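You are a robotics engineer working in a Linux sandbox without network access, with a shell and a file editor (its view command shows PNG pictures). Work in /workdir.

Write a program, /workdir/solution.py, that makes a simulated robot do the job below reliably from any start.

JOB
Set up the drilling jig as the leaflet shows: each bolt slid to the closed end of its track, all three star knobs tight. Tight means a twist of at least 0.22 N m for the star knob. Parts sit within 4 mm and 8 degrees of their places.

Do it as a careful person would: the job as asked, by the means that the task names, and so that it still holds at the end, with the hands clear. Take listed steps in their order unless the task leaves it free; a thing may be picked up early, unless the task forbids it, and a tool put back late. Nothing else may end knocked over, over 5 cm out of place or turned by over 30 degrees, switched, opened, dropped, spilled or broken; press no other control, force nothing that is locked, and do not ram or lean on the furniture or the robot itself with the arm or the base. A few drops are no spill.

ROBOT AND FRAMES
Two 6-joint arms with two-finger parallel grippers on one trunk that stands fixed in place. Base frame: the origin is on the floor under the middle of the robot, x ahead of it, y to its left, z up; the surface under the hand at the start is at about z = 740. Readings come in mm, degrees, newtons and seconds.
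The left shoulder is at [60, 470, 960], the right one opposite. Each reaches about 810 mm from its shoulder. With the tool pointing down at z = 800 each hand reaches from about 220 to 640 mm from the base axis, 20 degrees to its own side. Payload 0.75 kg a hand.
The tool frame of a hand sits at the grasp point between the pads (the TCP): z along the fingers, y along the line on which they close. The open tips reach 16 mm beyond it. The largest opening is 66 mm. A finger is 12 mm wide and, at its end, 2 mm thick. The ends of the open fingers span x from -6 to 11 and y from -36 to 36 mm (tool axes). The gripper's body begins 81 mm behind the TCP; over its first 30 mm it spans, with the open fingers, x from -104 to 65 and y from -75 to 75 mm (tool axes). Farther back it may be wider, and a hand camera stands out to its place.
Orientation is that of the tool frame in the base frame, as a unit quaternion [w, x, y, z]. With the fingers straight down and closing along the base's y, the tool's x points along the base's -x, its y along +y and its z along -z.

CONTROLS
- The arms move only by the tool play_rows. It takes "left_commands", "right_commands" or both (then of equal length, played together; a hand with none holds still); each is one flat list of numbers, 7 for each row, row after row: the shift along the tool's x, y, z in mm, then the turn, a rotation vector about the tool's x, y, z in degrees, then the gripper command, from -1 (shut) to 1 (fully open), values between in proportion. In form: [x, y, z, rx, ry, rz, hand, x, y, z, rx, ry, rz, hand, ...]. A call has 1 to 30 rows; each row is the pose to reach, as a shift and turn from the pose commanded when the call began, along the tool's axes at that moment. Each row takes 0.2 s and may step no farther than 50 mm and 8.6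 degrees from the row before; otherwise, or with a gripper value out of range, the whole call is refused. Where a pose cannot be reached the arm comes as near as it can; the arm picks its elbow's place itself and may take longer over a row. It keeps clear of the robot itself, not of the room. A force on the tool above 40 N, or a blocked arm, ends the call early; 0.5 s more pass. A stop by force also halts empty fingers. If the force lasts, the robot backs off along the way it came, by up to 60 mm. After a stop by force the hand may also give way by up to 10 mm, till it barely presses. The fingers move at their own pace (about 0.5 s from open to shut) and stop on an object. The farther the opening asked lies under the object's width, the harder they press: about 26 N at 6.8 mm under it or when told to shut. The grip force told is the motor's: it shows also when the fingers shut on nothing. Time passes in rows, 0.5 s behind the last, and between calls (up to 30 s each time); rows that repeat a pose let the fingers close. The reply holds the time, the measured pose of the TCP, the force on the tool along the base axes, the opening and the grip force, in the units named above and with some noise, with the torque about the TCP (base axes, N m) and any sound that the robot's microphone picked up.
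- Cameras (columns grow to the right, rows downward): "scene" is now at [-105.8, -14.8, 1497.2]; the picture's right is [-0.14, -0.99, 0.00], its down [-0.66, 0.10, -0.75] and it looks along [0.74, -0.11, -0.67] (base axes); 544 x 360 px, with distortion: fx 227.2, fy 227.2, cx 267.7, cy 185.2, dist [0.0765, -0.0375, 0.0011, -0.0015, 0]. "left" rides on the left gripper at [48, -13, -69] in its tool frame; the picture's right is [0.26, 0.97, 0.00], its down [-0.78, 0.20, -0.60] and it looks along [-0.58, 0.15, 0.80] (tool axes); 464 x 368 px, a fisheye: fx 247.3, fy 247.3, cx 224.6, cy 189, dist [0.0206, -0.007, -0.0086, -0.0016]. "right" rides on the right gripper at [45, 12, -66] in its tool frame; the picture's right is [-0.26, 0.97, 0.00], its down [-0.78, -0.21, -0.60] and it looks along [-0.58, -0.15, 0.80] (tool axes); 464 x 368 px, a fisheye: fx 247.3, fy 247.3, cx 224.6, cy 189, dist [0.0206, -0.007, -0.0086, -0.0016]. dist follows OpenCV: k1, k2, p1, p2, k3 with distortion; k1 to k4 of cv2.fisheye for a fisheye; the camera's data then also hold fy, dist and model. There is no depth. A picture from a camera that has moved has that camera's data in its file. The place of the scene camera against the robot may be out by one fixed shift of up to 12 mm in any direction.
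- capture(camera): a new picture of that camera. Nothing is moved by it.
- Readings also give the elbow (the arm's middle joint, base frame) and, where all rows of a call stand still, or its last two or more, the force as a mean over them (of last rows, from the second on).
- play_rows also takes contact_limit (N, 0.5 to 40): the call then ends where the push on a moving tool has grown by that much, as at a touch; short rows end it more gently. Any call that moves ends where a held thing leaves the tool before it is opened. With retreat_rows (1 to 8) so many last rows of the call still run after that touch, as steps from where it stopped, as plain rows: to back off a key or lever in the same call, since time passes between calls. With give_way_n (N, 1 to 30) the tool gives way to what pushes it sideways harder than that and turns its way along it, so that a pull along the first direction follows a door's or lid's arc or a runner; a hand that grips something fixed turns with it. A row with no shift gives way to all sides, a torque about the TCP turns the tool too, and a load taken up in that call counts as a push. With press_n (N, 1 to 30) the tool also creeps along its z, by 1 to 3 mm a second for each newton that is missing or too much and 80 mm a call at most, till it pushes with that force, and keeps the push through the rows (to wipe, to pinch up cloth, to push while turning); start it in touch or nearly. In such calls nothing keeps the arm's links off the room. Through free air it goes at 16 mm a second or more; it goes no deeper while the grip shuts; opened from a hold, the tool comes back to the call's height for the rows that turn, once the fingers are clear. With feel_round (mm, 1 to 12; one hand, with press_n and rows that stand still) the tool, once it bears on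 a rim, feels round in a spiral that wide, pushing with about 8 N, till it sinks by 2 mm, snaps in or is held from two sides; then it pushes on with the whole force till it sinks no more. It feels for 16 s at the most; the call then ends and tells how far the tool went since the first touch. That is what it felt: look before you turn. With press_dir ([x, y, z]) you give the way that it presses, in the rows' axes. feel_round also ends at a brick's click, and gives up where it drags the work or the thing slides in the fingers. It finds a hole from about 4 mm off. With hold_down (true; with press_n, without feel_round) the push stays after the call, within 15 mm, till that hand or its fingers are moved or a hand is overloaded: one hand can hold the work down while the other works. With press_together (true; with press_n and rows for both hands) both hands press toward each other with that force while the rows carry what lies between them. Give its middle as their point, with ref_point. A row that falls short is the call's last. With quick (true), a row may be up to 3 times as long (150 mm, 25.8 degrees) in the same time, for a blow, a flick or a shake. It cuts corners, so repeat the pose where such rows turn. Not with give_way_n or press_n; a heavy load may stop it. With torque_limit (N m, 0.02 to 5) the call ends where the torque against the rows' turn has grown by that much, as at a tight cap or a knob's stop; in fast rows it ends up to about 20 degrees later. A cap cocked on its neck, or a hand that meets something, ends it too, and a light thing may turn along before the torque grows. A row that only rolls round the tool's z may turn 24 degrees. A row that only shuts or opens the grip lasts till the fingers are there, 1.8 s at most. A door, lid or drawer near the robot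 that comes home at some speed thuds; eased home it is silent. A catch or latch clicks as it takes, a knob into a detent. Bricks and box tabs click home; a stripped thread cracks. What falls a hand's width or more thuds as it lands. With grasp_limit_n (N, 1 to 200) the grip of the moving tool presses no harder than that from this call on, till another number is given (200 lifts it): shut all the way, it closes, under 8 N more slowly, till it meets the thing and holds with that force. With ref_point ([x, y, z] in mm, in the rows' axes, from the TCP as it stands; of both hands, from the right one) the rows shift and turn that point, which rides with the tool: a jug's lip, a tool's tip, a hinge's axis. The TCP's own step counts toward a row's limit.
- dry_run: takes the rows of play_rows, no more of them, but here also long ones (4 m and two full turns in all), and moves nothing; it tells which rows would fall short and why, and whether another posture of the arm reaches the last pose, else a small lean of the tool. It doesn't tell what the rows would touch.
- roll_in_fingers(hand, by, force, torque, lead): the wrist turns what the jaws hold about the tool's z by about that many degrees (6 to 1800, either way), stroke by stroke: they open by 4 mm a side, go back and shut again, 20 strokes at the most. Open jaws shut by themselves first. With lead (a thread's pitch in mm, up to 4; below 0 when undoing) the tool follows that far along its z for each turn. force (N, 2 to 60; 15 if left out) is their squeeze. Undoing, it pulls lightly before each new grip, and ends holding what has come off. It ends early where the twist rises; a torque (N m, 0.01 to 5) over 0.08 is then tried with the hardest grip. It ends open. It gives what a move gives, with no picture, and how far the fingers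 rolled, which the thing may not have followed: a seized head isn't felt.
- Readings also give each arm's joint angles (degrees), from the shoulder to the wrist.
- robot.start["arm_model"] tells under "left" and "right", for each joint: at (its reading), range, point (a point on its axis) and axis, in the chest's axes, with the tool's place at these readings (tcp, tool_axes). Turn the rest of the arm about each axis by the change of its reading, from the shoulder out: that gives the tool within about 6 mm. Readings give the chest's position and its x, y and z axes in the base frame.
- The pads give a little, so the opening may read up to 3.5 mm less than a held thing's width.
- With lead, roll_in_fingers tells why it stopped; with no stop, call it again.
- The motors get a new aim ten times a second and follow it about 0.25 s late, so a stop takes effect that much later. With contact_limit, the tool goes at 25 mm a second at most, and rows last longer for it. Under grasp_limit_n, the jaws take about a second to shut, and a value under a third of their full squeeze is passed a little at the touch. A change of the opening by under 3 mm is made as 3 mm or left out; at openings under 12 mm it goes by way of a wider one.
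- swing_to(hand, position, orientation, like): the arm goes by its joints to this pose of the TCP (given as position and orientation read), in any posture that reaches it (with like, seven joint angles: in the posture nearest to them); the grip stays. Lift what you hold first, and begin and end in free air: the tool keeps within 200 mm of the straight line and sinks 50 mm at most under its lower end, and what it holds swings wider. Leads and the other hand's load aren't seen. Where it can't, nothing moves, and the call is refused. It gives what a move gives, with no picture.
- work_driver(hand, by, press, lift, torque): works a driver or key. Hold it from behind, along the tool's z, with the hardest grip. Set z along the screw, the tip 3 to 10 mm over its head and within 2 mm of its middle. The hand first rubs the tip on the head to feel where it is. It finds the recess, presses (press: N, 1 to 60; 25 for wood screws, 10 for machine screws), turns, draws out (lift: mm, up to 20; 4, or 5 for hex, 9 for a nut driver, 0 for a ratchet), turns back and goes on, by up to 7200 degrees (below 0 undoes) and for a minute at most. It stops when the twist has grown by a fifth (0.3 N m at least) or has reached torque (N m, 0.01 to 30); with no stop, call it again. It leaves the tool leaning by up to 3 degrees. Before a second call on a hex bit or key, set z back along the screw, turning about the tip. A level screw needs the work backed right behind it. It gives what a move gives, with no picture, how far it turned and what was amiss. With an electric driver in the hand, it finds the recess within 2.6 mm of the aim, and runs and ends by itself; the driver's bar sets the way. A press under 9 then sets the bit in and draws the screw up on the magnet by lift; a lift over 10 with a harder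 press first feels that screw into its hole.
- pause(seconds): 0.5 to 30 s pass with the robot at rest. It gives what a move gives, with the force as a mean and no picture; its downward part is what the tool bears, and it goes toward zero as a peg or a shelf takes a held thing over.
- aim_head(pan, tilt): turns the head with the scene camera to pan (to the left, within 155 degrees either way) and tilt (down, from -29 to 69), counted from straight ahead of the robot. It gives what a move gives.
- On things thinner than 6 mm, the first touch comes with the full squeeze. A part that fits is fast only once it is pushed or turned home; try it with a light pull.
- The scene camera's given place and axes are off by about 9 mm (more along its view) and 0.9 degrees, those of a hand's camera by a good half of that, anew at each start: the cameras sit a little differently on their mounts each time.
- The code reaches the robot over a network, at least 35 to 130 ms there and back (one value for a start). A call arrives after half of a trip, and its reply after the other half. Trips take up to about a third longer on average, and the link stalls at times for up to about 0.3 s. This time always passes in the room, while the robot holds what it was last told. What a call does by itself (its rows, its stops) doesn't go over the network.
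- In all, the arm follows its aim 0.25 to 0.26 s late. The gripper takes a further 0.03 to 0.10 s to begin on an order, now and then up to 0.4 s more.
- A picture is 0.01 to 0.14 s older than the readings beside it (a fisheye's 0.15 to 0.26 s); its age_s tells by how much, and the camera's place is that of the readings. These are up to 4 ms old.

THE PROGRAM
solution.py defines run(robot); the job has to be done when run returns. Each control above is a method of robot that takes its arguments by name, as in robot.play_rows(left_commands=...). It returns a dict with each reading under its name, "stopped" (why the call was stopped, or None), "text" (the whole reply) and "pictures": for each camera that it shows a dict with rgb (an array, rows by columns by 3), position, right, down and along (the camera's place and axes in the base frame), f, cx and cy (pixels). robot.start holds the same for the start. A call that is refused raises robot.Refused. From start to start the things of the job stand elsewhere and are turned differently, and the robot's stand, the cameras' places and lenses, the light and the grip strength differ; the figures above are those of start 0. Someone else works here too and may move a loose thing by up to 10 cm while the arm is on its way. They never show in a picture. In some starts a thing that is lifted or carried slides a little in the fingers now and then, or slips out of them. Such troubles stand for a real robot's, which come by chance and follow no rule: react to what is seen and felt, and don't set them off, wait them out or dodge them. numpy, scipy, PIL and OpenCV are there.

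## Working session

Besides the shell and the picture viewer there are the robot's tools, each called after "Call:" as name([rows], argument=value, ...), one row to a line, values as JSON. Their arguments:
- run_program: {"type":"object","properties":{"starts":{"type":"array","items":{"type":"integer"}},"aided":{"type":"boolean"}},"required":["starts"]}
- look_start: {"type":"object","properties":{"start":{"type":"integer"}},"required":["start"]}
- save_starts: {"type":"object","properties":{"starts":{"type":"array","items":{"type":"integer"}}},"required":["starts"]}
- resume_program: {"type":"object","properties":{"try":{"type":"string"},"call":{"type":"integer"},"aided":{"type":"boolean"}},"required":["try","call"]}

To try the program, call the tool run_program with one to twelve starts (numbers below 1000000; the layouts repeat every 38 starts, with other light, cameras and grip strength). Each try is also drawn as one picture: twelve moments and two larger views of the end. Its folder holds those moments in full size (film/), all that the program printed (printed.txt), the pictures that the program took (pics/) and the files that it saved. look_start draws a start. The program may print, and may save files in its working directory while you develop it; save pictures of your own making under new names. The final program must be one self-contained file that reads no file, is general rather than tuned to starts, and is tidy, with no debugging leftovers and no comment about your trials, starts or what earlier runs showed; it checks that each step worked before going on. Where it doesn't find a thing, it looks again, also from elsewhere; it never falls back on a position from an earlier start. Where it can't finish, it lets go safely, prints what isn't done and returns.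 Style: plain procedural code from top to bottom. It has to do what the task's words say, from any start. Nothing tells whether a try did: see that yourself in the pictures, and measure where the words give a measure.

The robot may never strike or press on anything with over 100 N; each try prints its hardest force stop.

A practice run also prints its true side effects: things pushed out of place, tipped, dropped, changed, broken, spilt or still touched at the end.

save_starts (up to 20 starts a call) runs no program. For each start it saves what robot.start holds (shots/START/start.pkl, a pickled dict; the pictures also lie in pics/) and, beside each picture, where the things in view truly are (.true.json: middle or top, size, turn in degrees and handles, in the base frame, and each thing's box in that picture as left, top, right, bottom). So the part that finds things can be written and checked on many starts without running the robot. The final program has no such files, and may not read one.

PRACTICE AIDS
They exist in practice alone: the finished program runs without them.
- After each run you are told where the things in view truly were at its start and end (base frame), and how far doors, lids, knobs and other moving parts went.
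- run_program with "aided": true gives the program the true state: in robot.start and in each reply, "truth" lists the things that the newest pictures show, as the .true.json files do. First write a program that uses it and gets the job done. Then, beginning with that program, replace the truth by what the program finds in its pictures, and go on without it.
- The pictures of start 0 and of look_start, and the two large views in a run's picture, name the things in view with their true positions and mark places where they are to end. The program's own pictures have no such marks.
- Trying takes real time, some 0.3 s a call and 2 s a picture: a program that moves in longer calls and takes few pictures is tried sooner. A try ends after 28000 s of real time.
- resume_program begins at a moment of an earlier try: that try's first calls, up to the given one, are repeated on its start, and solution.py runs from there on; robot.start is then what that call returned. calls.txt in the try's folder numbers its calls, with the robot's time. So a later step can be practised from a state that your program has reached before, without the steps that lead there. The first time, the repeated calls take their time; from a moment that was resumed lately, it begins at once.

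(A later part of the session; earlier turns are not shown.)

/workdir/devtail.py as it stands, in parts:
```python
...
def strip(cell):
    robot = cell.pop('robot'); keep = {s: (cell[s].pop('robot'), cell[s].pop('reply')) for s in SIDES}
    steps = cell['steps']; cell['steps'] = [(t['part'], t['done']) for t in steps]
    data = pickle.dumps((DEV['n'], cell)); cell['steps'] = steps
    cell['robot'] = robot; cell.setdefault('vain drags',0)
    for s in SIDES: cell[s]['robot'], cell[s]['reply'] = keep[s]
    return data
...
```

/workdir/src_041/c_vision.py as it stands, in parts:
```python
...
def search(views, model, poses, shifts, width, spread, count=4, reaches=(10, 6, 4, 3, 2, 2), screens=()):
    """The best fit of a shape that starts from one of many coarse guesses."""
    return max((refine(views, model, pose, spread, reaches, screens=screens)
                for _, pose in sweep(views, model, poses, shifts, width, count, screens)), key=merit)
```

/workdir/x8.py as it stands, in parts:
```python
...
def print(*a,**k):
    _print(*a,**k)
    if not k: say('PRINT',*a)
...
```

```bash
cd /workdir; cat src/h_handling.py src/k_steps.py src/z_run.py
```

```text
# ---------------------------------------------------------------- going, looking, taking and setting down

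def make_room(cell, arm):
    for side in SIDES:
        if cell[side] is not arm:
            park(cell[side])


def go(cell, arm, goal, **options):
    """Travel to a pose, high enough for the gripper and its load to clear everything on the way."""
    make_room(cell, arm)
    points = gripper_points(max(arm['width'], arm['opening']))
    if arm['load']:
        points = np.r_[points, apply(inv(arm['grip']), KINDS[arm['load']['kind']]['at'][::4])]
    land = widen(height_map(cell, others(cell)), 24)[None]
    way = sweep_of(arm, tool(arm), goal)
    needed = way[:, 2, 3] - clearance(land, way, points, np.zeros(len(points)))
    travel(arm, goal, min(needed.max() + 18, TABLE + 230), **options)


def look_at(cell, point, distance, arm=None, unlike=None):
    """Take a view of a point with a free hand, from a direction unlike a given one; return the arm and the view."""
    land, choices = terrain(height_map(cell, others(cell))), []
    for arm in [arm] if arm else [cell[side] for side in SIDES]:
        poses, cost = viewpoints(arm, point, distance, TABLE + 40)
        q, sight = joints_for(arm, poses), unit(spot(poses @ arm['mount']) - point)
        cost += np.abs(q[:, [3, 5]]).sum(1) / 120 + np.abs(q - arm['q']).max(1) / 200 + 3 * np.abs(sight[:, 2] - 0.9)
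        cost += np.maximum(25 - clearance(land, poses, gripper_points(FULL_WIDTH), GRIPPER[:, 4]), 0)
        if unlike is not None:
            cost -= 4 * np.minimum(norm(sight - unit(unlike - point), axis=1), 0.6)
        choices += [(cost.min(), arm, poses[cost.argmin()])] if len(poses) else []
    if not choices or min(choice[0] for choice in choices) > 15:
        if distance > 300:
            raise Trouble('a place on the table cannot be looked at')
        return look_at(cell, point, distance + 45, None, unlike)
    _, arm, pose = min(choices, key=lambda choice: choice[0])
    arm['opening'] = FULL_WIDTH
    go(cell, arm, pose, rest=2)
    return arm, snap(arm)


def take_stock(cell):
    """Look over the table until every part is accounted for, first where one was last seen, and each time from other places."""
    zones = [lattice([380, 500, 620], [240 * s, 410 * s], [TABLE + 10])[[0, 2, 4, 5, 3, 1]] for s in (1, -1)]
    zones += [lattice([350, 470, 590], [-80, 80], [TABLE + 10])[[1, 3, 5, 4, 2, 0]]]
    for near in cell['last seen'][-1:]:
        zones.sort(key=lambda zone: norm(zone.mean(0) - near))
        zones.insert(0, lattice(near[0] + span(50, 100), near[1] + span(50, 100), [TABLE + 10])[[0, 1, 3, 2]])
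    aside = np.r_[circle(30, 5)[2 * cell['vain searches'] % 5], 0] * (cell['vain searches'] > 0)
    for zone in zones:
        if any(missing(cell, kind) for kind in COUNTS):
            gather(cell, [look_at(cell, point + aside, 235)[1] for point in zone])
    if any(missing(cell, kind) for kind in COUNTS):
        cell['vain searches'] += 1
        cell['false leads'].clear()


def move_base(cell, pose):
    """Note a new pose of the base, and so of all that is fitted to it or stands on it."""
    base = flat(*pose[:2, 3], heading(pose))
    for part in others(cell):
        if part['state'] == 'fitted' or on_base(cell, part):
            part['pose'] = base @ inv(cell['base']) @ part['pose']
    cell['base'] = base


def see_base(cell, view):
    """The pose of the base, and of the fence with it once that is on, as one close view has it."""
    fence, spread, reaches = fitted(cell, 'fence'), [6, 6, 2.5, 0.8, 0.8, 3], (16, 12, 8, 5, 3, 2, 2)
    model = joined(BASE, fence_shape(inv(cell['base']) @ fence['pose'])) if fence else BASE
    screens = screens_of(cell, fence)
    fit = refine([view], model, cell['base'], spread, reaches, screens=screens)
    for x, y in ((0, 0), (0, -6), (0, 6), (-6, 0), (6, 0)):
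        nearby = refine([view], model, cell['base'] @ shift(x, y), spread, reaches[2:], screens=screens)
        fit = nearby if merit(nearby) > merit(fit) + 0.02 * bool(x or y) else fit
    for reach, step, angle, enough in ((12, 2, 3, 0.62), (48, 4, 24, 0.52), (120, 6, 42, 0.42)):
        if merit(fit) < enough:
            poses = [cell['base'] @ turn('z', yaw) for yaw in span(angle, step / 2)]
            wider = search([view], model, poses, lattice(span(reach, step), span(reach, step), [0]), step, spread, 6, reaches, screens)
            fit = wider if merit(wider) > max(merit(fit) + 0.04, 0.3) + reach / 1200 else fit
    say(' base', gap(cell['base'], fit['pose']), fit['match'], 10 * fit['across']); overlay(view, 'base', fit['pose'])
    if fit['match'] < 0.32:
        raise Trouble('the base is not where it was')
    move_base(cell, fit['pose'])
    return fit['pose']


def nearest_twin(kind, pose, like):
    twins = pose @ KINDS[kind]['twins']
    return twins[(twins[:, :3, :3] * like[:3, :3]).sum((1, 2)).argmax()]


def see_loose(cell, view, part):
    """Find a loose part again in a close view; where it lies square, hold the fit to that."""
    model = KINDS[part['kind']]
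    seen = [weigh([view], part['kind'], part['pose']), recognise(cell, [view], part['kind'], centre(part), 12, part)]
    seen[0]['match'] += 0.03
    seen = max(seen, key=lambda fit: fit['match'])
    if seen['match'] < CONVINCING[part['kind']]:
        return False
    pose = nearest_twin(part['kind'], seen['pose'], part['pose'])
    ups = np.array([(way @ twin)[2, :3] for way, *_ in model['rests'] for twin in model['twins']]) @ pose[:3, :3].T
    up = ups[ups[:, 2].argmax()]
    if up[2] > np.cos(np.radians(5)):
        middle = spot(pose, *model['middle'])
        level = shift(*middle) @ nudge([0, 0, 0, *np.degrees(np.cross(up, UP))]) @ shift(*-middle) @ pose
        prior = belief(level, model['middle'], [4, 4, 2, 0.8, 0.8, 8])
        pose = refine([view], model, pose, prior, (4, 3, 2, 2), level)['pose']
    part.update(pose=pose, match=seen['match'])
    return True


def lose(cell, part):
    """Strike a part off the list, so that it is searched for."""
    cell['parts'] = [other for other in cell['parts'] if other is not part]
    cell['last seen'].append(centre(part))


def close_on(arm, goal, width):
    """Go to a pose along the fingers and shut them; tell whether they hold something that wide."""
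    glide(arm, goal @ shift(z=-22), rest=1)
    settle(arm, goal @ shift(z=-22), within=(1.5, 4))
    glide(arm, goal, step=6, rest=1, free=False)
    set_fingers(arm, 0)
    return width - 6 < arm['width'] < width + 5


def take(cell, move):
    """Look at a part and grip it as planned; False if it lies so differently that the plan is void."""
    arm, part = move['arm'], move['part']
    model = KINDS[part['kind']]
    grip, width = model['twins'][move['twin']] @ model['grips'][move['grip']], model['widths'][move['grip']]
    planned = part['pose'] @ grip
    part.setdefault('missed', []).append(move['grip'])
    arm['opening'] = spread_for(width)
    go(cell, arm, reachable(arm, planned @ shift(z=-48)), rest=2)
    view = snap(arm)
    if not see_loose(cell, view, part):
        if not see_loose(cell, look_at(cell, centre(part), 190, arm, spot(view['eye']))[1], part):
            lose(cell, part)
            cell['false leads'].append(centre(part))
            raise Trouble(f"a {part['kind']} is not where it was")
        arm['opening'] = spread_for(width)
        go(cell, arm, reachable(arm, planned @ shift(z=-48)), rest=2)
    goal = part['pose'] @ grip
    change = gap(planned, goal)
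    if norm(change[:3]) > 15 or norm(change[3:]) > 10:
        part['missed'].pop()
        return False
    if not close_on(arm, reachable(arm, goal), width):
        let_go(arm, spread_for(width))
        return False
    part['missed'].pop()
    x, _, z, _, pitch, _ = gap(part['pose'] @ grip, tool(arm))
    arm.update(load=part, hold=grip, grip=grip @ nudge([x, 0, z, 0, pitch, 0]), span=width)
    if part['kind'] == 'fence':
        cell.setdefault('home of the fence', part['pose'])
    part['state'] = 'held'
    glide(arm, reachable(arm, shift(z=25) @ tool(arm)), step=8, rest=1)
    return True


def holding(arm):
    return abs(arm['width'] - arm['span']) < 6.5


def see_load(arm, view):
    """Check how the held part sits between the fingers."""
    part = arm['load']
    model, pose = KINDS[part['kind']], view['tool'] @ inv(arm['grip'])
    pad = spot(arm['grip'], PAD_X, 0, 10)
    prior = belief(pose, pad, [2, 0.6, 2, 1.2, 3, 5 if part['kind'] in ('bolt', 'knob') else 1.2], view['tool'])
    fit = refine([view], model, pose, prior, (10, 7, 5, 3, 2, 2))
    if fit['match'] < 0.5:
        poses = [view['tool'] @ shift(PAD_X, 0, 10) @ turn('y', angle) @ shift(-PAD_X, 0, -10) @ inv(arm['grip'])
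                 for angle in span(24, 4)]
        shifts = lattice(span(9, 1.5), [0], span(9, 1.5)) @ view['tool'][:3, :3].T
        slid = search([view], model, poses, shifts, 1.2, prior, 5, (7, 5, 3, 2, 2))
        fit = slid if slid['match'] > max(fit['match'] + 0.1, 0.45) else fit
    if not holding(arm):
        raise Trouble(f"the {part['kind']} has left the fingers")
    part['pose'] = fit['pose'] if fit['match'] > 0.2 else pose
    arm['grip'] = inv(part['pose']) @ view['tool']


def let_go(arm, opening, state='loose'):
    """Open the fingers and draw them straight up."""
    if arm['load']:
        arm['load'].update(pose=tool(arm) @ inv(arm['grip']), state=state)
        arm['load'] = None
    set_fingers(arm, opening)
    glide(arm, reachable(arm, shift(z=40) @ tool(arm)), step=8, rest=1)


def set_down(cell, arm, stage):
    """Lay the held part at a twin of a pose."""
    part = arm['load']
    twins = stage @ KINDS[part['kind']]['twins']
    tools = twins @ arm['grip']
    stage = twins[(np.minimum(strain(arm, tools), 99) + ((180 - tilt(tools)) / 15) ** 2).argmin()]
    go(cell, arm, reachable(arm, shift(z=22) @ stage @ arm['grip']), rest=2)
    see_load(arm, snap(arm))
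    try:
        glide(arm, reachable(arm, shift(z=-7) @ stage @ arm['grip']), step=5, rest=2, free=False)
    finally:
        let_go(arm, spread_for(arm['span']))
    part['pose'] = shift(*(centre(part) - spot(stage, *KINDS[part['kind']]['middle']))[:2]) @ stage


def safe_place(cell, arm):
    """Where the hand can lay a part as it holds it now: in a way of lying if possible, else just as it hangs."""
    part, model = arm['load'], KINDS[arm['load']['kind']]
    if part['kind'] == 'fence':
        return cell['home of the fence']
    ways, extra = resting(part['kind'], 20)
    hanging = [grounded(model['corners'], turn('z', yaw) @ DOWN @ inv(arm['grip'])) for yaw in range(0, 360, 30)]
    stages = np.concatenate([shift(*point) @ np.r_[ways, hanging] for point in staging_spots(cell, part)])
    tools, land = stages[:, None] @ model['twins'] @ arm['grip'], terrain(height_map(cell, others(cell)))
    cost = tool_costs(arm, tools, spread_for(arm['span']), land).min(1) + np.resize(np.r_[extra, np.full(12, 8)], len(stages))
    return stages[(cost + np.maximum(cell['edge'] + 100 - stages[:, 0, 3], 0) / 30).argmin()]


def fetch(cell, step):
    """Get a part for a step into a hand that can fit it, setting it down and taking it anew as needed."""
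    for _ in range(12):
        parts = [part for part in cell['parts'] if part['kind'] == step['kind'] and part['state'] == 'loose']
        move = min((plan(cell, step, part) for part in parts), key=lambda move: move['cost'], default={'cost': np.inf})
        if not np.isfinite(move['cost']):
            for part in parts:
                lose(cell, part)
            raise Trouble(f"no {step['kind']} can be brought to its place")
        if take(cell, move):
            if move['stage'] is None:
                return move['arm']
            set_down(cell, move['arm'], move['stage'])
        elif len(move['part']['missed']) > 3:
            lose(cell, move['part'])
            cell['false leads'].append(centre(move['part']))
            break
    raise Trouble(f"the {step['kind']} could not be taken")


# ---------------------------------------------------------------- the leaflet's steps

def new_step(name, kind, on, routines, seat, way, toward, camera, **more):
    """A step has a name, a kind of part, what bears that part, a routine that places it and one that finishes and checks it.

    In the base's frame it has the part's seat, the poses through which the hand takes the part, the direction
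    toward the closed end of the track concerned, and the side of the hand from which its camera sees the jig best.
    """
    return dict(more, name=name, kind=kind, on=on, place=routines[0], finish=routines[1], seat=seat, way=np.array(way),
                toward=np.r_[toward, 0.0], camera=np.array(camera), part=None, done=False)


def laying_step(kind, on, seat, toward, camera, rim, leads, lean, play, spread):
    """The part meets a rim or the bolts' tips with its leading points, at some height over its seat.

    It is let down with a lean to one side, can then slide by some play, and lies true within some spread.
    """
    return new_step('the ' + kind, kind, on, (lay_in, check_seat), seat, [shift(z=rim + 15) @ seat, seat], toward, camera,
                    rim=rim, leads=leads, lean=np.r_[lean, 0.0], play=play, spread=spread)


def bolt_step(name, on, seat, length, stand, camera):
    way = [flat(*stand, heading(seat), BASE_TOP), seat @ shift(y=-length - 10), seat @ shift(y=-length)]
    return new_step(name, 'bolt', on, (enter_track, push_home), seat, way, seat[:2, 1], camera, length=length)


def knob_step(name, on, track, seat, toward, clamps):
    """The knob stands on one thing, its bolt is in the track of another, and it may be the first to clamp a laid part."""
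    return new_step(name, 'knob', on, (start_knob, tighten), seat, [shift(z=29) @ seat, seat], toward, (0.6 * np.sign(seat[0, 3]), 0),
                    rim=14, leads=np.zeros((1, 3)), lean=np.r_[toward, 0.0], track=track, clamps=clamps)


def steps_of_leaflet():
    """The steps in their order. The first knob is the one whose twist swings the fence against the other track's end."""
    insert = laying_step('insert', 'base', shift(*POCKET, BASE_TOP - POCKET_DEPTH), (0, 0), (0, -0.3),
                         10, box(-25, 25, -25, 25, 0, 0), (0, 0), 1, [3] * 6)
    fence = laying_step('fence', 'base', SEATS['fence'], (0, 1), (0, 0),
                        32, lattice([-TRACK_X, TRACK_X], [FENCE_HOLE], [0]), (0, 1), 30, [0.8, 4, 0.4, 0.2, 0.2, 2])
    stop = laying_step('stop', 'fence', SEATS['stop'], (-1, 0), (-0.4, 0),
                       32, np.zeros((1, 3)), (-1, -1), 80, [4, 1.5, 1.5, 1.5, 1.5, 4])
    return [insert,
            bolt_step('the first bolt', 'base', shift(-TRACK_X, BOLT_Y, BASE_TOP - TRACK_DEPTH), BOLT_Y + 111, (-128, -72), (-1, 0)),
            bolt_step('the second bolt', 'base', shift(TRACK_X, BOLT_Y, BASE_TOP - TRACK_DEPTH), BOLT_Y + 111, (128, -72), (1, 0)),
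            fence,
            knob_step('the first knob', 'fence', 'base', shift(TRACK_X, BOLT_Y, BASE_TOP + FLANGE_TOP), (0, 1), fence),
            knob_step('the second knob', 'fence', 'base', shift(-TRACK_X, BOLT_Y, BASE_TOP + FLANGE_TOP), (0, 1), None),
            bolt_step('the third bolt', 'fence', SEATS['stop'] @ shift(z=-TRACK_DEPTH) @ turn('z', 90), 161 - THIRD_BOLT_X, (129, -35), (0, 1)),
            stop,
            knob_step('the third knob', 'stop', 'fence', SEATS['stop'] @ shift(z=STOP_PLATE), (-1, 0), stop)]


# ---------------------------------------------------------------- the job

def get_bearings(cell):
    """Learn how the cameras and arms are off, and where the large things lie."""
    for side in SIDES:
        park(cell[side])
        set_fingers(cell[side], FULL_WIDTH)
        for _ in range(4):
            if find_mount(cell[side]):
                break
            roll(cell[side], cell[side]['q'][5] + 30)
        cell[side]['errors'] = np.zeros(9)
    cell['robot'].aim_head(pan=0, tilt=52)
    before = in_scene(look_over(cell), BASE, (490, 40, TABLE), range(0, 360, 6))['pose']
    cell.update({'base': before, 'rough base': np.r_[before[:2, 3], heading(before)], 'sightings': []})
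    for side in SIDES:
        calibrate(cell, cell[side], 4)
        park(cell[side])
    scene = look_over(cell)
    after = in_scene(scene, BASE, spot(before), heading(before) + span(6, 3))['pose']
    say('scene twice', gap(before, after))
    if norm(gap(before, after)[[0, 1, 5]]) > 8:
        raise Trouble('the base has been moved')
    find_large_things(cell, dict(scene, eye=shift(*spot(cell['base']) - spot(after)) @ scene['eye']))


def free_hands(cell):
    """Put back what a hand still holds, and draw the hands up."""
    for arm in (cell[side] for side in SIDES):
        if arm['load'] and not holding(arm):
            arm['load']['pose'] = tool(arm) @ inv(arm['grip'])
            lose(cell, arm['load'])
            arm['load'] = None
        if arm['load']:
            set_down(cell, arm, safe_place(cell, arm))
        elif tool(arm)[2, 3] < TABLE + 130:
            let_go(arm, min(arm['width'] + 12, FULL_WIDTH))


def regain_bearings(cell):
    """Find the base again after a trouble."""
    try:
        see_jig(cell, look_at(cell, spot(cell['base'], z=BASE_TOP), 230)[1])
    except Trouble:
        make_room(cell, None)
        move_base(cell, in_scene(look_over(cell), BASE, spot(cell['base']), heading(cell['base']) + span(60, 6))['pose'])
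        see_jig(cell, look_at(cell, spot(cell['base'], z=BASE_TOP), 200)[1])


def doubt_bolts(cell, steps):
    """Have the bolts checked once more that a trouble may have shifted, unless something lies over them."""
    if any(missing(cell, kind) for kind in ('fence', 'stop')):
        return
    covers = widen(height_map(cell, [part for part in others(cell) if part['state'] == 'loose'], False), 8)
    for step in [step for step in steps if step['part']][::-1]:
        if step['kind'] != 'bolt' or height_at(covers, centre(step['part'])) > centre(step['part'])[2]:
            break
        step['done'] = False


def do_step(cell, step):
    for part in others(cell):
        if step['part'] is None and step['kind'] == part['kind'] == 'bolt' and tilt(part['pose']) < 15:
            x, y, z = spot(inv(cell['base'] @ step['seat']), *centre(part))
            if abs(x) < 4 and -step['length'] < y < 5 and 12 < z < 26:
                step['part'], part['state'] = part, 'fitted'
    if step['part'] is None:
        if step.get('clamps'):
            check_seat(cell, step['clamps'])
        step['place'](cell, fetch(cell, step), step)
    step['finish'](cell, step)
    step['done'] = True


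def run(robot):
    cell = {'robot': robot, 'parts': [], 'fixtures': {}, 'last seen': [], 'false leads': [], 'vain searches': 0, 'vain drags': 0}
    cell.update({side: new_arm(robot, side) for side in SIDES})
    steps = steps_of_leaflet()
    work(cell, steps)


def work(cell, steps):
    for _ in range(16):
        try:
            if 'edge' in cell:
                free_hands(cell)
                regain_bearings(cell)
            else:
                get_bearings(cell)
            take_stock(cell)
            doubt_bolts(cell, steps)
            for k, step in enumerate(steps):
                if not step['done']:
                    arrange_base(cell, steps[k:])
                    do_step(cell, step)
            break
        except (Trouble, cell['robot'].Refused) as trouble:
            print('Trouble:', trouble)
    for _ in range(3):
        try:
            free_hands(cell)
            make_room(cell, None)
            break
        except (Trouble, cell['robot'].Refused) as trouble:
            print('Trouble:', trouble)
    undone = [step['name'] for step in steps if not step['done']]
    print('Not done: ' + ', '.join(undone) if undone else 'The jig is set up.')
```

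```bash
cd /workdir; sed -n '70,100p;363,400p' runs/041_start80/notes.txt | cut -c1-210 | grep -v checkpoint; cat v.py | head -40; python v.py 041_start77 187,193,199,235 2 200 y 2
```

```text
[185 316s] STEP the second bolt
[185 316s] take bolt left cost 4.94 grip 14 lean 7.34 to (array([434.,   0., 766.]), 0)
[187 323s]  loose bolt True [561.2 224.3 770.1] moved [-0.7 -1.2 -0.6  1.2 -2.5  1.3] m 0.6 tilt 0.04
[191 329s]  took True w 6.2
[194 336s]  load bolt w 6.2 moved [-0.  -0.2 -0.3 -0.2  3.4  0.6] m 0.36
[197 341s] take bolt right cost 0.84 grip 4 lean 10.0 to None
[200 353s]  loose bolt True [435.2   1.9 785.9] moved [-4.3 -1.2 -0.1 -0.1 -0.1 -1.6] m 0.58 tilt 0.12
[206 360s]  took True w 4.8
[208 367s]  load bolt w 4.6 moved [-9.4 -0.3  5.8  0.2 20.1  0.6] m 0.35
[208 367s]  base [-2.1 -2.2 -0.3 -0.4  0.1 -0.1] 0.61 [7.9 7.8]
[215 373s]  base [-0.2 -0.3 -0.7 -0.8  0.3 -0.1] 0.76 [7.1 9.2]
[215 373s]  stood [-2.7  2.8  0.   0.1  0.  -8. ] 0.19 w 43.7
[219 377s] PRINT Trouble: the bolt has fallen over
[223 383s]  base [ 1.   0.5  0.1 -0.5  0.4  0.3] 0.85 [7.9 8.9]
[223 383s] STEP the first bolt
[223 383s] push 0 0.51 2.0
[226 392s]  base [ 1.5  2.1 -0.1 -0.  -0.  -0.3] 0.83 [8.6 7. ]
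[226 392s]  in track [-0.2  0.1 -0.1 -0.1 -0.2  0. ] 0.63
[226 392s]    true insert [ 20 -41  20] 90 0; bolt [-101   68   38] 0 0; bolt [100 -67  31] 167 94;
[226 392s] place cost 8.22 staying 7.49
[226 392s] STEP the second bolt
[226 392s] take bolt right cost 0.0 grip 9 lean 0.88 to None
[229 404s]  loose bolt False [ 371.  -137.6  785.6] moved [ 0.  0.  0.  0. -0. -0.] m 0.58 tilt 0.88
[231 410s]  loose bolt False [ 371.  -137.6  785.6] moved [ 0.  0.  0.  0. -0. -0.] m 0.58 tilt 0.88
[231 410s] PRINT Trouble: a bolt is not where it was
[233 412s]  base [-1.6 -2.2  0.2 -0.5  0.4  0.3] 0.84 [7.9 8.9]
[241 422s] parts fe 0.52 kn 0.76 kn 0.69 kn 0.64 bo 0.68 bo 0.45 st 0.74 in 0.89 bo 0.46
[625 994s] STEP the third bolt
[625 994s] take bolt right cost 12.72 grip 73 lean 3.48 to (array([ 434. , -232.7,  755.4]), 94)
[628 1003s]  loose bolt True [ 354.5 -115.9  774.5] moved [ -7.1  33.8  10.3  52.7  60.1 -73.6] m 0.45 tilt 96.6
[628 1003s]  took False w 27.6
[628 1003s] take bolt right cost 15.18 grip 89 lean 7.57 to (array([ 463.3, -253.4,  760.5]), 101)
[630 1007s]  loose bolt True [ 350.2 -113.   771.5] moved [ -4.5   6.   -3.    5.3   7.8 -87.6] m 0.55 tilt 88.12
[630 1007s]  took False w 27.6
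[630 1007s] take bolt right cost 7.8 grip 68 lean 33.15 to (array([ 474., -290.,  749.]), 0)
[633 1015s]  loose bolt True [ 362.8 -116.5  772.8] moved [   3.9    4.8   51.4 -119.1 -123.1    6.6] m 0.25 tilt 101.02
[633 1015s]  took False w 27.6
[633 1015s] take bolt right cost 15.14 grip 92 lean 8.98 to (array([ 463.3, -253.4,  760.5]), 101)
[636 1023s]  loose bolt True [ 351.7 -113.3  772. ] moved [ -7.2   6.1  49.3 117.5 118.1 -10.8] m 0.51 tilt 93.45
[636 1023s]  took False w 27.6
[636 1023s] take bolt right cost 12.72 grip 73 lean 3.45 to (array([ 434. , -232.7,  755.4]), 94)
[638 1025s]  loose bolt True [ 349.3 -113.1  772.9] moved [ 0.8 -0.7 -2.4 -0.2  0.   0. ] m 0.49 tilt 93.43
[645 1034s]  took False w 28.1
[645 1034s] take bolt right cost 12.23 grip 68 lean 38.43 to (array([ 474., -290.,  749.]), 0)
[648 1042s]  loose bolt False [ 349.3 -113.1  772.9] moved [-0. -0.  0.  0.  0. -0.] m 0.49 tilt 93.43
[650 1048s]  loose bolt True [ 349.1 -115.   772.8] moved [-0.1  2.3 -0.5  1.2 -0.1 -0.1] m 0.26 tilt 93.49
[657 1061s]  took False w 28.1
[657 1061s] take bolt right cost 12.88 grip 74 lean 3.49 to (array([ 434. , -232.7,  755.4]), 94)
[659 1064s]  loose bolt True [ 351.1 -113.5  774.3] moved [ 1.6 -1.1  2.1  0.1  0.   0. ] m 0.31 tilt 93.47
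[664 1071s]  took False w 28.1
[664 1071s] take bolt right cost 12.9 grip 68 lean 38.47 to (array([ 474., -290.,  749.]), 0)
[666 1075s]  loose bolt False [ 351.1 -113.5  774.3] moved [ 0.  0. -0.  0.  0.  0.] m 0.31 tilt 93.47
[668 1081s]  loose bolt True [ 345.5 -114.9  770.8] moved [-3.8  0.3 -5.5 -0.1 -0.  -0. ] m 0.24 tilt 93.5
[675 1094s]  took False w 28.1
[675 1094s] PRINT Trouble: the bolt could not be taken
[681 1113s]  base [-1.6 -1.4 -0.9  0.3 -0.  -0.9] 0.67 [6.7 6.6]
[681 1113s]    fence [-0.2  0.9 -0.   0.  -0.1 -0.6] 0.64
[690 1129s] parts fe 0.75 kn 0.76 kn 0.77 kn 0.84 bo 0.68 bo 0.51 st 0.74 in 0.89 bo 0.57
[690 1129s] STEP the third bolt
[690 1129s] take bolt right cost 12.96 grip 75 lean 16.76 to (array([ 434. , -232.7,  755.4]), 94)
[692 1133s]  loose bolt True [ 410.  -117.4  771.2] moved [-0.5 -1.3  0.  -0.2  0.3 -0.4] m 0.67 tilt 93.54
[696 1138s]  took True w 6.0
[698 1143s]  load bolt w 6.0 moved [ 1.1 -0.3 -0.7 -0.1 -0.7  0.8] m 0.72
[701 1148s] take bolt right cost 7.08 grip 67 lean 38.5 to (array([ 474., -290.,  749.]), 0)
from off import *
# v.py run n,n,n [scale half] : crops round the tool tip with fits
run=sys.argv[1]; ns=[int(x) for x in sys.argv[2].split(',')]
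scale=float(sys.argv[3]) if len(sys.argv)>3 else 1; half=int(sys.argv[4]) if len(sys.argv)>4 else 0
nofit=len(sys.argv)>5 and sys.argv[5]=='n'; cols=int(sys.argv[6]) if len(sys.argv)>6 else 3
V={v['n']:v for v in views(run)}; F=records(f'runs/{run}/fits.pkl'); ims=[]
for n in ns:
    v=ready(V[n]); m=[] if nofit else [(BASE if k=='base' else KINDS[k],T) for a,k,T in F if a==n]
    ims.append(draw(v,m,scale,spot(v['tool'],0,0,30) if half else None,half))
save('tmp/a.png',tile(ims,min(cols,len(ims))))
```

View /workdir/tmp/a.png

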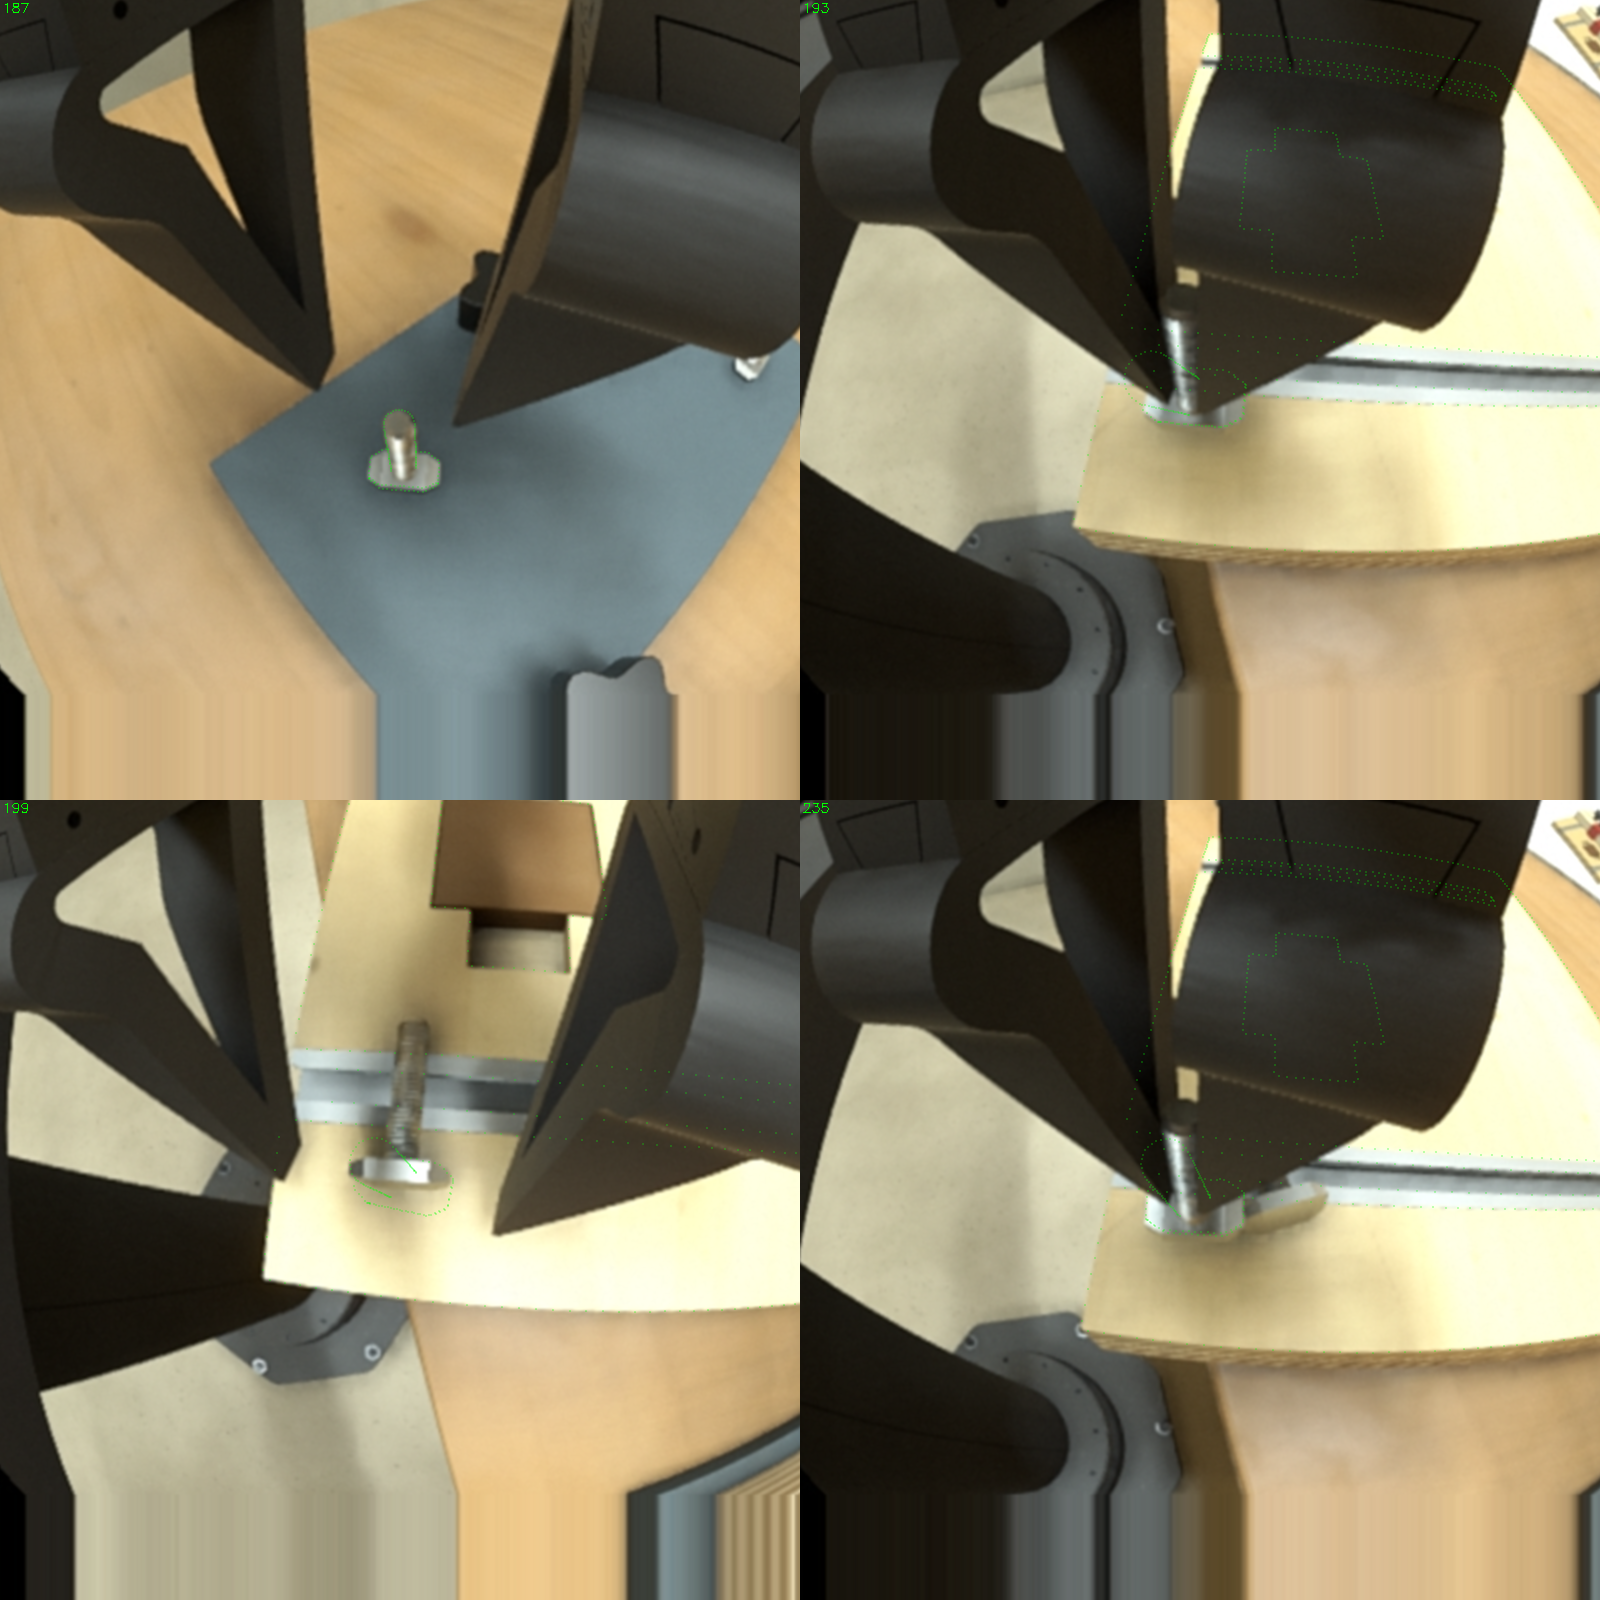

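```bash
cd /workdir; cat src/c_vision.py; cat off.py; grep -h " load " runs/04[01]_*/notes.txt | python -c "
import sys,re,numpy as np
for l in sys.stdin:
    v=np.array(re.search(r'moved \[(.*?)\]',l).group(1).split(),float)
    if abs(v[4])>7 or np.linalg.norm(v[:3])>7: print(l.strip())
"
```

```text
# ---------------------------------------------------------------- pictures and fitting

CHANNELS = np.array([[1 / 3, 1 / 3, 1 / 3], [0.5, 0.5, -1], [1, -1, 0]], np.float32)


def given_place(picture):
    """The camera's pose as the robot reports it."""
    pose = shift(*picture['position'])
    u, _, v = np.linalg.svd(np.array([picture['right'], picture['down'], picture['along']]).T)
    pose[:3, :3] = u @ v
    return pose


def project(view, points):
    """Pixels of points given in the camera's frame."""
    x, y, z = np.moveaxis(points, -1, 0)
    k = [float(c) for c in view['dist']]
    if view['model'] == 'fisheye':
        r = np.sqrt(x * x + y * y) + 1e-6
        angle = np.minimum(np.arctan2(r, z), 1.35)
        a2 = angle * angle
        scale = angle * (1 + a2 * (k[0] + a2 * (k[1] + a2 * (k[2] + a2 * k[3])))) / r
        u, v = x * scale, y * scale
    else:
        a, b = x / z, y / z
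        r2 = np.minimum(a * a + b * b, 3)
        scale = 1 + r2 * (k[0] + r2 * (k[1] + r2 * k[4]))
        u = a * scale + 2 * k[2] * a * b + k[3] * (r2 + 2 * a * a)
        v = b * scale + k[2] * (r2 + 2 * b * b) + 2 * k[3] * a * b
    return np.stack([view['f'] * u + view['cx'], view['fy'] * v + view['cy']], -1)


def pixels(view, points):
    return project(view, apply(inv(view['eye']), points))


def sample(image, uv):
    return cv2.remap(image, np.ascontiguousarray(uv, np.float32), None, cv2.INTER_LINEAR)


def develop(picture, eye):
    """A view: the picture with its camera's pose, its brightness, yellow and red, their slopes, and where glare hides edges."""
    view = {key: picture[key] for key in ('rgb', 'f', 'fy', 'cx', 'cy', 'dist', 'model')}
    image = cv2.GaussianBlur(picture['rgb'].astype(np.float32), (0, 0), 0.7)
    level = 8 * (cv2.GaussianBlur(image, (0, 0), 3) + 25)
    view['slopes'] = [cv2.Sobel(image, cv2.CV_32F, a, 1 - a) / level @ CHANNELS.T for a in (1, 0)]
    view['tone'] = np.log(image + 25) @ CHANNELS.T
    view['legible'] = np.where(cv2.erode(picture['rgb'][..., 1], np.ones((3, 3), np.uint8)) > 246, 0.2, 1).astype(np.float32)
    view['eye'] = eye
    view['free'] = np.zeros(image.shape[:2], np.float32)
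    view['free'][2:-2, 2:-2] = 1
    if view['model'] == 'fisheye':
        v, u = np.indices(image.shape[:2])
        view['free'][np.hypot(u - view['cx'], v - view['cy']) > 248] = 0
    return view


def mask_fingers(view, mount, width):
    outline = np.array([[-45, 12, -100], [-26, 6, -50], [-2, -0.6, 16.8], [10.5, -0.6, 16.8], [17, 14, -15],
                        [24, 45, -42], [40, 130, -70], [-45, 130, -100]], float)
    dense = np.concatenate([np.linspace(a, b, 12) for a, b in zip(outline, np.roll(outline, -1, 0))])
    for s in (-1, 1):
        uv = project(view, apply(inv(mount), (dense + [0, width / 2, 0]) * [1, s, 1]))
        cv2.fillPoly(view['free'], [np.round(uv).astype(np.int32)], 0)


def blocked(points, rays, length, solids):
    """Whether the rays from the points run through one of the solids within that length."""
    hit = np.zeros(len(points), bool)
    for planes in solids:
        rate = rays @ planes[:, :3].T
        reach = -(points @ planes[:, :3].T + planes[:, 3] + 0.25) / np.where(np.abs(rate) < 1e-9, 1e-9, rate)
        enter = np.where(rate <= -1e-9, reach, 0).max(1)
        hit |= np.maximum(enter, 0) < np.minimum(np.where(rate > -1e-9, reach, 1e9).min(1), length)
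    return hit


def showing(view, model, pose, screens=()):
    """The edge points of a shape that a camera can see: place, direction across, tint and length."""
    eye = spot(inv(pose) @ view['eye'])
    facing = np.einsum('mfk,mk->mf', model['faces'], eye - model['at'])
    crease = (facing > 0).all(1)
    sharp = (model['faces'][:, 0] * model['faces'][:, 1]).sum(1) < 0.5
    keep = np.nonzero(~(facing < 0).all(1) & (~crease | sharp))[0]
    at, crease, plain = model['at'][keep], crease[keep], ~model['faces'][keep].any((1, 2))
    far = norm(eye - at, axis=1)
    rays = (eye - at) / far[:, None]
    crease |= ~plain & blocked(at, -rays, 1e3, model['solids'])
    across = np.cross(model['along'][keep], rays)
    length = norm(across, axis=1) * view['f'] / far
    across = unit(across) * np.where((across * model['inward'][keep]).sum(1) < 0, -1, 1)[:, None]
    weight = np.minimum(length / 4, 1.5) * np.where(crease, model['creases'], 1)
    seen = (weight > 0) & ~blocked(at, rays, far, model['solids'] + [planes @ pose for planes in screens])
    return at[seen], across[seen], (model['tint'][keep] * ~crease[:, None])[seen], weight[seen]


def trace(view, uv, normals, tints, reach):
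    """For each point, how far along its normal the likeliest edge lies, and how clear that edge is."""
    steps = span(np.ceil(2 * reach) / 2 + 0.5, 0.5)
    probes = uv[:, None] + steps[:, None] * normals[:, None]
    du, dv = (sample(slope, probes) for slope in view['slopes'])
    nu, nv = normals[:, 0, None, None], normals[:, 1, None, None]
    over, along, signed = du * nu + dv * nv, dv * nu - du * nv, tints.any(1)[:, None]
    rise = np.where(signed, (over * tints[:, None]).sum(2), norm(over, axis=2))
    skew = np.where(signed, np.abs((along * tints[:, None]).sum(2)), norm(along, axis=2))
    strength = np.maximum(rise - 1.2 * skew, 0) * (sample(view['free'], probes) > 0.5)
    peak = (rise[:, 1:-1] >= rise[:, :-2]) & (rise[:, 1:-1] > rise[:, 2:])
    merit = peak * (strength / (strength + 0.06))[:, 1:-1] * np.exp(-(steps[1:-1] / reach) ** 2)
    row, k = np.arange(len(uv)), merit.argmax(1) + 1
    a, b, c = rise[row, k - 1], rise[row, k], rise[row, k + 1]
    offset = steps[k] + 0.5 * np.clip(0.5 * (a - c) / np.minimum(a - 2 * b + c, -1e-9), -0.5, 0.5)
    found = (strength[row, k] * (merit.max(1) > 0)) ** 2
    return offset, found / (found + 0.025 ** 2)


def refine(views, model, pose, spread, reaches=(8, 5, 3, 2, 2), expected=None, screens=()):
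    """Fit a shape to the edges in some views.

    The pose is believed to lie within spread (mm and degrees along its own axes) of the expected one.
    The result holds the pose, the fit's information and the share of the edges that was found, on the
    whole, in the worst parts of the outline, and of the edges across its x and y.
    """
    expected = pose if expected is None else expected
    prior = np.diag(1 / np.square(spread)) if np.ndim(spread) == 1 else spread
    for reach in reaches:
        rows = [np.zeros((0, 10))]
        for view in views:
            at, across, tints, weight = showing(view, model, pose, screens)
            camera = inv(view['eye']) @ pose
            uv = project(view, apply(camera, at))
            free = sample(view['free'], uv[None])[0] > 0.9 if len(at) else []
            if not np.any(free):
                continue
            at, across, tints, uv = at[free], across[free], tints[free], uv[free]
            weight = weight[free] * sample(view['legible'], uv[None])[0]
            rates = np.stack([project(view, apply(camera, at + 0.05 * e)) - uv for e in np.eye(3)], 1) / 0.05
            sight = unit(at - spot(inv(camera)))
            tangent = unit(np.einsum('mk,mku->mu', np.cross(across, sight), rates))
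            normals = tangent[:, ::-1] * [1, -1]
            pull = np.einsum('mku,mu->mk', rates, normals)
            sign = np.sign((pull * across).sum(1))[:, None]
            offset, clear = trace(view, uv, normals * sign, tints, reach)
            bearing = np.arctan2(*(uv - uv.mean(0)).T)
            rows.append(np.c_[pull * sign, np.radians(np.cross(at, pull * sign)), offset, clear, weight, bearing])
        rows = np.concatenate(rows)
        slope, (offset, clear, weight, bearing) = rows[:, :6], rows[:, 6:].T
        step, home = np.zeros(6), gap(pose, expected)
        for scale in np.geomspace(reach / 2, max(0.35, reach / 8), 6):
            trust = weight * clear / (1 + ((slope @ step - offset) / scale) ** 2) / max(scale, 0.5) ** 2 / 8
            information = slope.T @ (slope * trust[:, None])
            step = np.linalg.solve(information + prior, slope.T @ (trust * offset) + prior @ home)
        pose = pose @ nudge(step)
    found, order = weight * clear * np.exp(-(slope @ step - offset) ** 2), np.argsort(bearing)
    sector = (7.999 * np.cumsum(weight[order]) / (weight.sum() + 1e-9)).astype(int)
    shares = np.sort(np.bincount(sector, found[order], 8)) * 8 / (weight.sum() + 2)
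    return {'pose': pose, 'match': shares.mean(), 'all round': shares[:3].mean(), 'information': information,
            'across': found @ slope[:, :2] ** 2 / (weight @ slope[:, :2] ** 2 + 4)}


def belief(pose, point, spread, frame=np.eye(4)):
    """How firmly a pose is believed, from the spread of one of its points and of its attitude along a frame's axes."""
    axes, lever = frame[:3, :3].T @ pose[:3, :3], np.radians(np.cross(np.eye(3), point)).T
    rates = np.block([[axes, axes @ lever], [np.zeros((3, 3)), axes]]) / np.array(spread, float)[:, None]
    return rates.T @ rates


def sweep(views, model, poses, shifts, width, count, screens=()):
    """Score each pose at each shift by the contrast across its edges; return the best few that differ."""
    scores = np.zeros((len(poses), len(shifts)))
    for score, pose in zip(scores, poses):
        seen = np.zeros(len(shifts))
        total = 0.0
        for view in views:
            at, across, tints, weight = showing(view, model, pose, screens)
            if not len(at):
                continue
            chosen = np.searchsorted(np.cumsum(weight), (np.arange(48) + 0.5) / 48 * weight.sum())
            at, across, tints = at[chosen], across[chosen], tints[chosen].astype(np.float32)
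            camera = inv(view['eye'])
            probes = apply(camera @ pose, np.r_[at + width * across, at - width * across]).astype(np.float32)
            uv = project(view, probes + (shifts @ camera[:3, :3].T).astype(np.float32)[:, None])
            tone, free = sample(view['tone'], uv), sample(view['free'], uv)
            step, free = tone[:, :48] - tone[:, 48:], free[:, :48] * free[:, 48:]
            rise = np.where(tints.any(1), np.einsum('smk,mk->sm', step, tints),
                            np.sqrt(np.einsum('smk,smk->sm', step, step)) - 0.04)
            score += (free * rise / (np.abs(rise) + 0.12)).sum(1)
            seen += free.sum(1)
            total += 48
        score /= np.maximum(seen, 0.5 * total + 1)
    best, origins = [], np.array([pose[:3, 3] for pose in poses])[:, None] + shifts
    turns = np.array([pose[:3, :3].ravel() for pose in poses])
    for _ in range(count):
        p, s = np.unravel_index(scores.argmax(), scores.shape)
        best.append((scores[p, s], shift(*shifts[s]) @ poses[p]))
        alike = norm(turns - turns[p], axis=1) < 0.6
        scores[alike[:, None] & (norm(origins - origins[p, s], axis=2) < 3 * width)] = -1
    return best


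def merit(fit):
    """How good a fit is; one that has slid along its long edges counts less."""
    return 0.75 * fit['match'] + 0.25 * fit['across'].min()


def search(views, model, poses, shifts, width, spread, count=4, reaches=(10, 6, 4, 3, 2, 2), screens=()):
    """The best fit of a shape that starts from one of many coarse guesses."""
    return max((refine(views, model, pose, spread, reaches, screens=screens)
                for _, pose in sweep(views, model, poses, shifts, width, count, screens)), key=merit)


from lib import *
import lib; lib.say=lib.overlay=lambda *a:None
import pickle,sys,time,glob,json
np.set_printoptions(precision=1,suppress=True,linewidth=200)
def records(path):
    out=[]
    with open(path,'rb') as f:
        while True:
            try: out.append(pickle.load(f))
            except Exception: return out
def views(run): return records('/workdir/runs/%s/views.pkl'%run)
def ready(v):
    w=dict(v); w.update(develop(v,v['eye']))
    if v.get('mount') is not None: mask_fingers(w,v['mount'],v['width'])
    return w
def save(n,im): cv2.imwrite(n,np.ascontiguousarray(im[...,::-1]))
def draw(v,mts=(),scale=1.,around=None,half=60,mask=False):
    im=v['rgb'].copy()
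    if mask: im[v['free']<.5]=im[v['free']<.5]//2+np.uint8([0,0,100])
    im=cv2.resize(im,None,fx=scale,fy=scale,interpolation=cv2.INTER_CUBIC)
    for m,T in mts:
        at=showing(v,m,T)[0]
        for u in pixels(v,apply(T,at)) if len(at) else []:
            x,y=np.round((u+.5)*scale-.5).astype(int)
            if 0<=x<im.shape[1]-1 and 0<=y<im.shape[0]-1: im[y:y+1+(scale>2),x:x+1+(scale>2)]=(0,255,0) if scale>1.2 else (255,0,255)
    if around is not None:
        u=(pixels(v,np.array([around],float))[0]*scale).astype(int); h=int(half*scale)
        im=cv2.getRectSubPix(im,(2*h,2*h),(float(u[0]),float(u[1])))
    im=np.ascontiguousarray(im[::-1,::-1] if v['model']=='fisheye' else im)
    cv2.putText(im,str(v.get('n','')),(2,12),0,.45,(0,255,0))
    return im
def tile(ims,cols):
    h=max(i.shape[0] for i in ims); w=max(i.shape[1] for i in ims)
    W=np.zeros((h*((len(ims)+cols-1)//cols),w*cols,3),np.uint8)
    for k,i in enumerate(ims): W[k//cols*h:k//cols*h+i.shape[0],k%cols*w:k%cols*w+i.shape[1]]=i
    return W
def rectify(v,o,eu,ev,ur,vr,res,step=0):
    U,V=np.meshgrid(np.arange(ur[0],ur[1],res),np.arange(vr[1],vr[0],-res))
    uv=pixels(v,np.array(o)+U[...,None]*np.array(eu)+V[...,None]*np.array(ev)).astype(np.float32)
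    im=cv2.remap(v['rgb'],uv,None,cv2.INTER_CUBIC); g=im.copy()
    if step:
        for u in np.arange(np.ceil(ur[0]/step)*step,ur[1],step):
            x=int(round((u-ur[0])/res)); cv2.line(g,(x,0),(x,im.shape[0]),(0,0,255),1); cv2.putText(im,'%g'%u,(x+2,10),0,.35,(0,255,0))
        for w in np.arange(np.ceil(vr[0]/step)*step,vr[1],step):
            y=int(round((vr[1]-w)/res)); cv2.line(g,(0,y),(im.shape[1],y),(0,0,255),1); cv2.putText(im,'%g'%w,(0,y-2),0,.35,(0,255,0))
    return cv2.addWeighted(g,.25,im,.75,0)
def truth(s):
    seen={}
    for c in ('scene','left','right'):
        for t in json.load(open(f'/workdir/shots/{s%38}/pics/000_{c}.true.json'))['things']: seen[(t['name'],tuple(t['centre']))]=t
    return list(seen.values())
[144 312s]  load bolt w 6.3 moved [-1.2 -0.2  5.3 -0.4  8.3  0.1] m 0.43
[114 227s]  load bolt w 6.2 moved [-6.6 -0.2  4.4  0.  16.9  0.6] m 0.44
[602 980s]  load stop w 35.0 moved [ 10.4   0.4 -12.8  -0.5   1.1  -0.3] m 0.33
[617 994s]  load stop w 35.0 moved [-3.6 -0.5 -0.6 -0.5 16.1  0.6] m 0.5
[638 1013s]  load stop w 35.0 moved [-4.1 -0.  -0.6 -0.3 16.9  0.1] m 0.59
[132 244s]  load bolt w 6.1 moved [-8.5  0.2  5.2  0.  20.  -0.5] m 0.47
[193 321s]  load bolt w 6.1 moved [-8.8  0.3  9.2  0.  23.9 -0.8] m 0.32
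[235 403s]  load bolt w 6.1 moved [-6.8 -0.2  2.5 -0.1 16.   1.2] m 0.29
[140 298s]  load bolt w 6.1 moved [-8.7 -0.1  3.9  0.1 19.9  0.2] m 0.42
[208 367s]  load bolt w 4.6 moved [-9.4 -0.3  5.8  0.2 20.1  0.6] m 0.35
[725 1191s]  load bolt w 6.2 moved [-8.7 -0.  -4.  -0.7 20.6  1.3] m 0.31
[137 293s]  load bolt w 6.3 moved [-8.9  0.2  3.7  0.  19.6 -0.5] m 0.32
[531 877s]  load bolt w 6.1 moved [-8.8 -0.1 -4.1  0.3 20.5 -0.1] m 0.53
```

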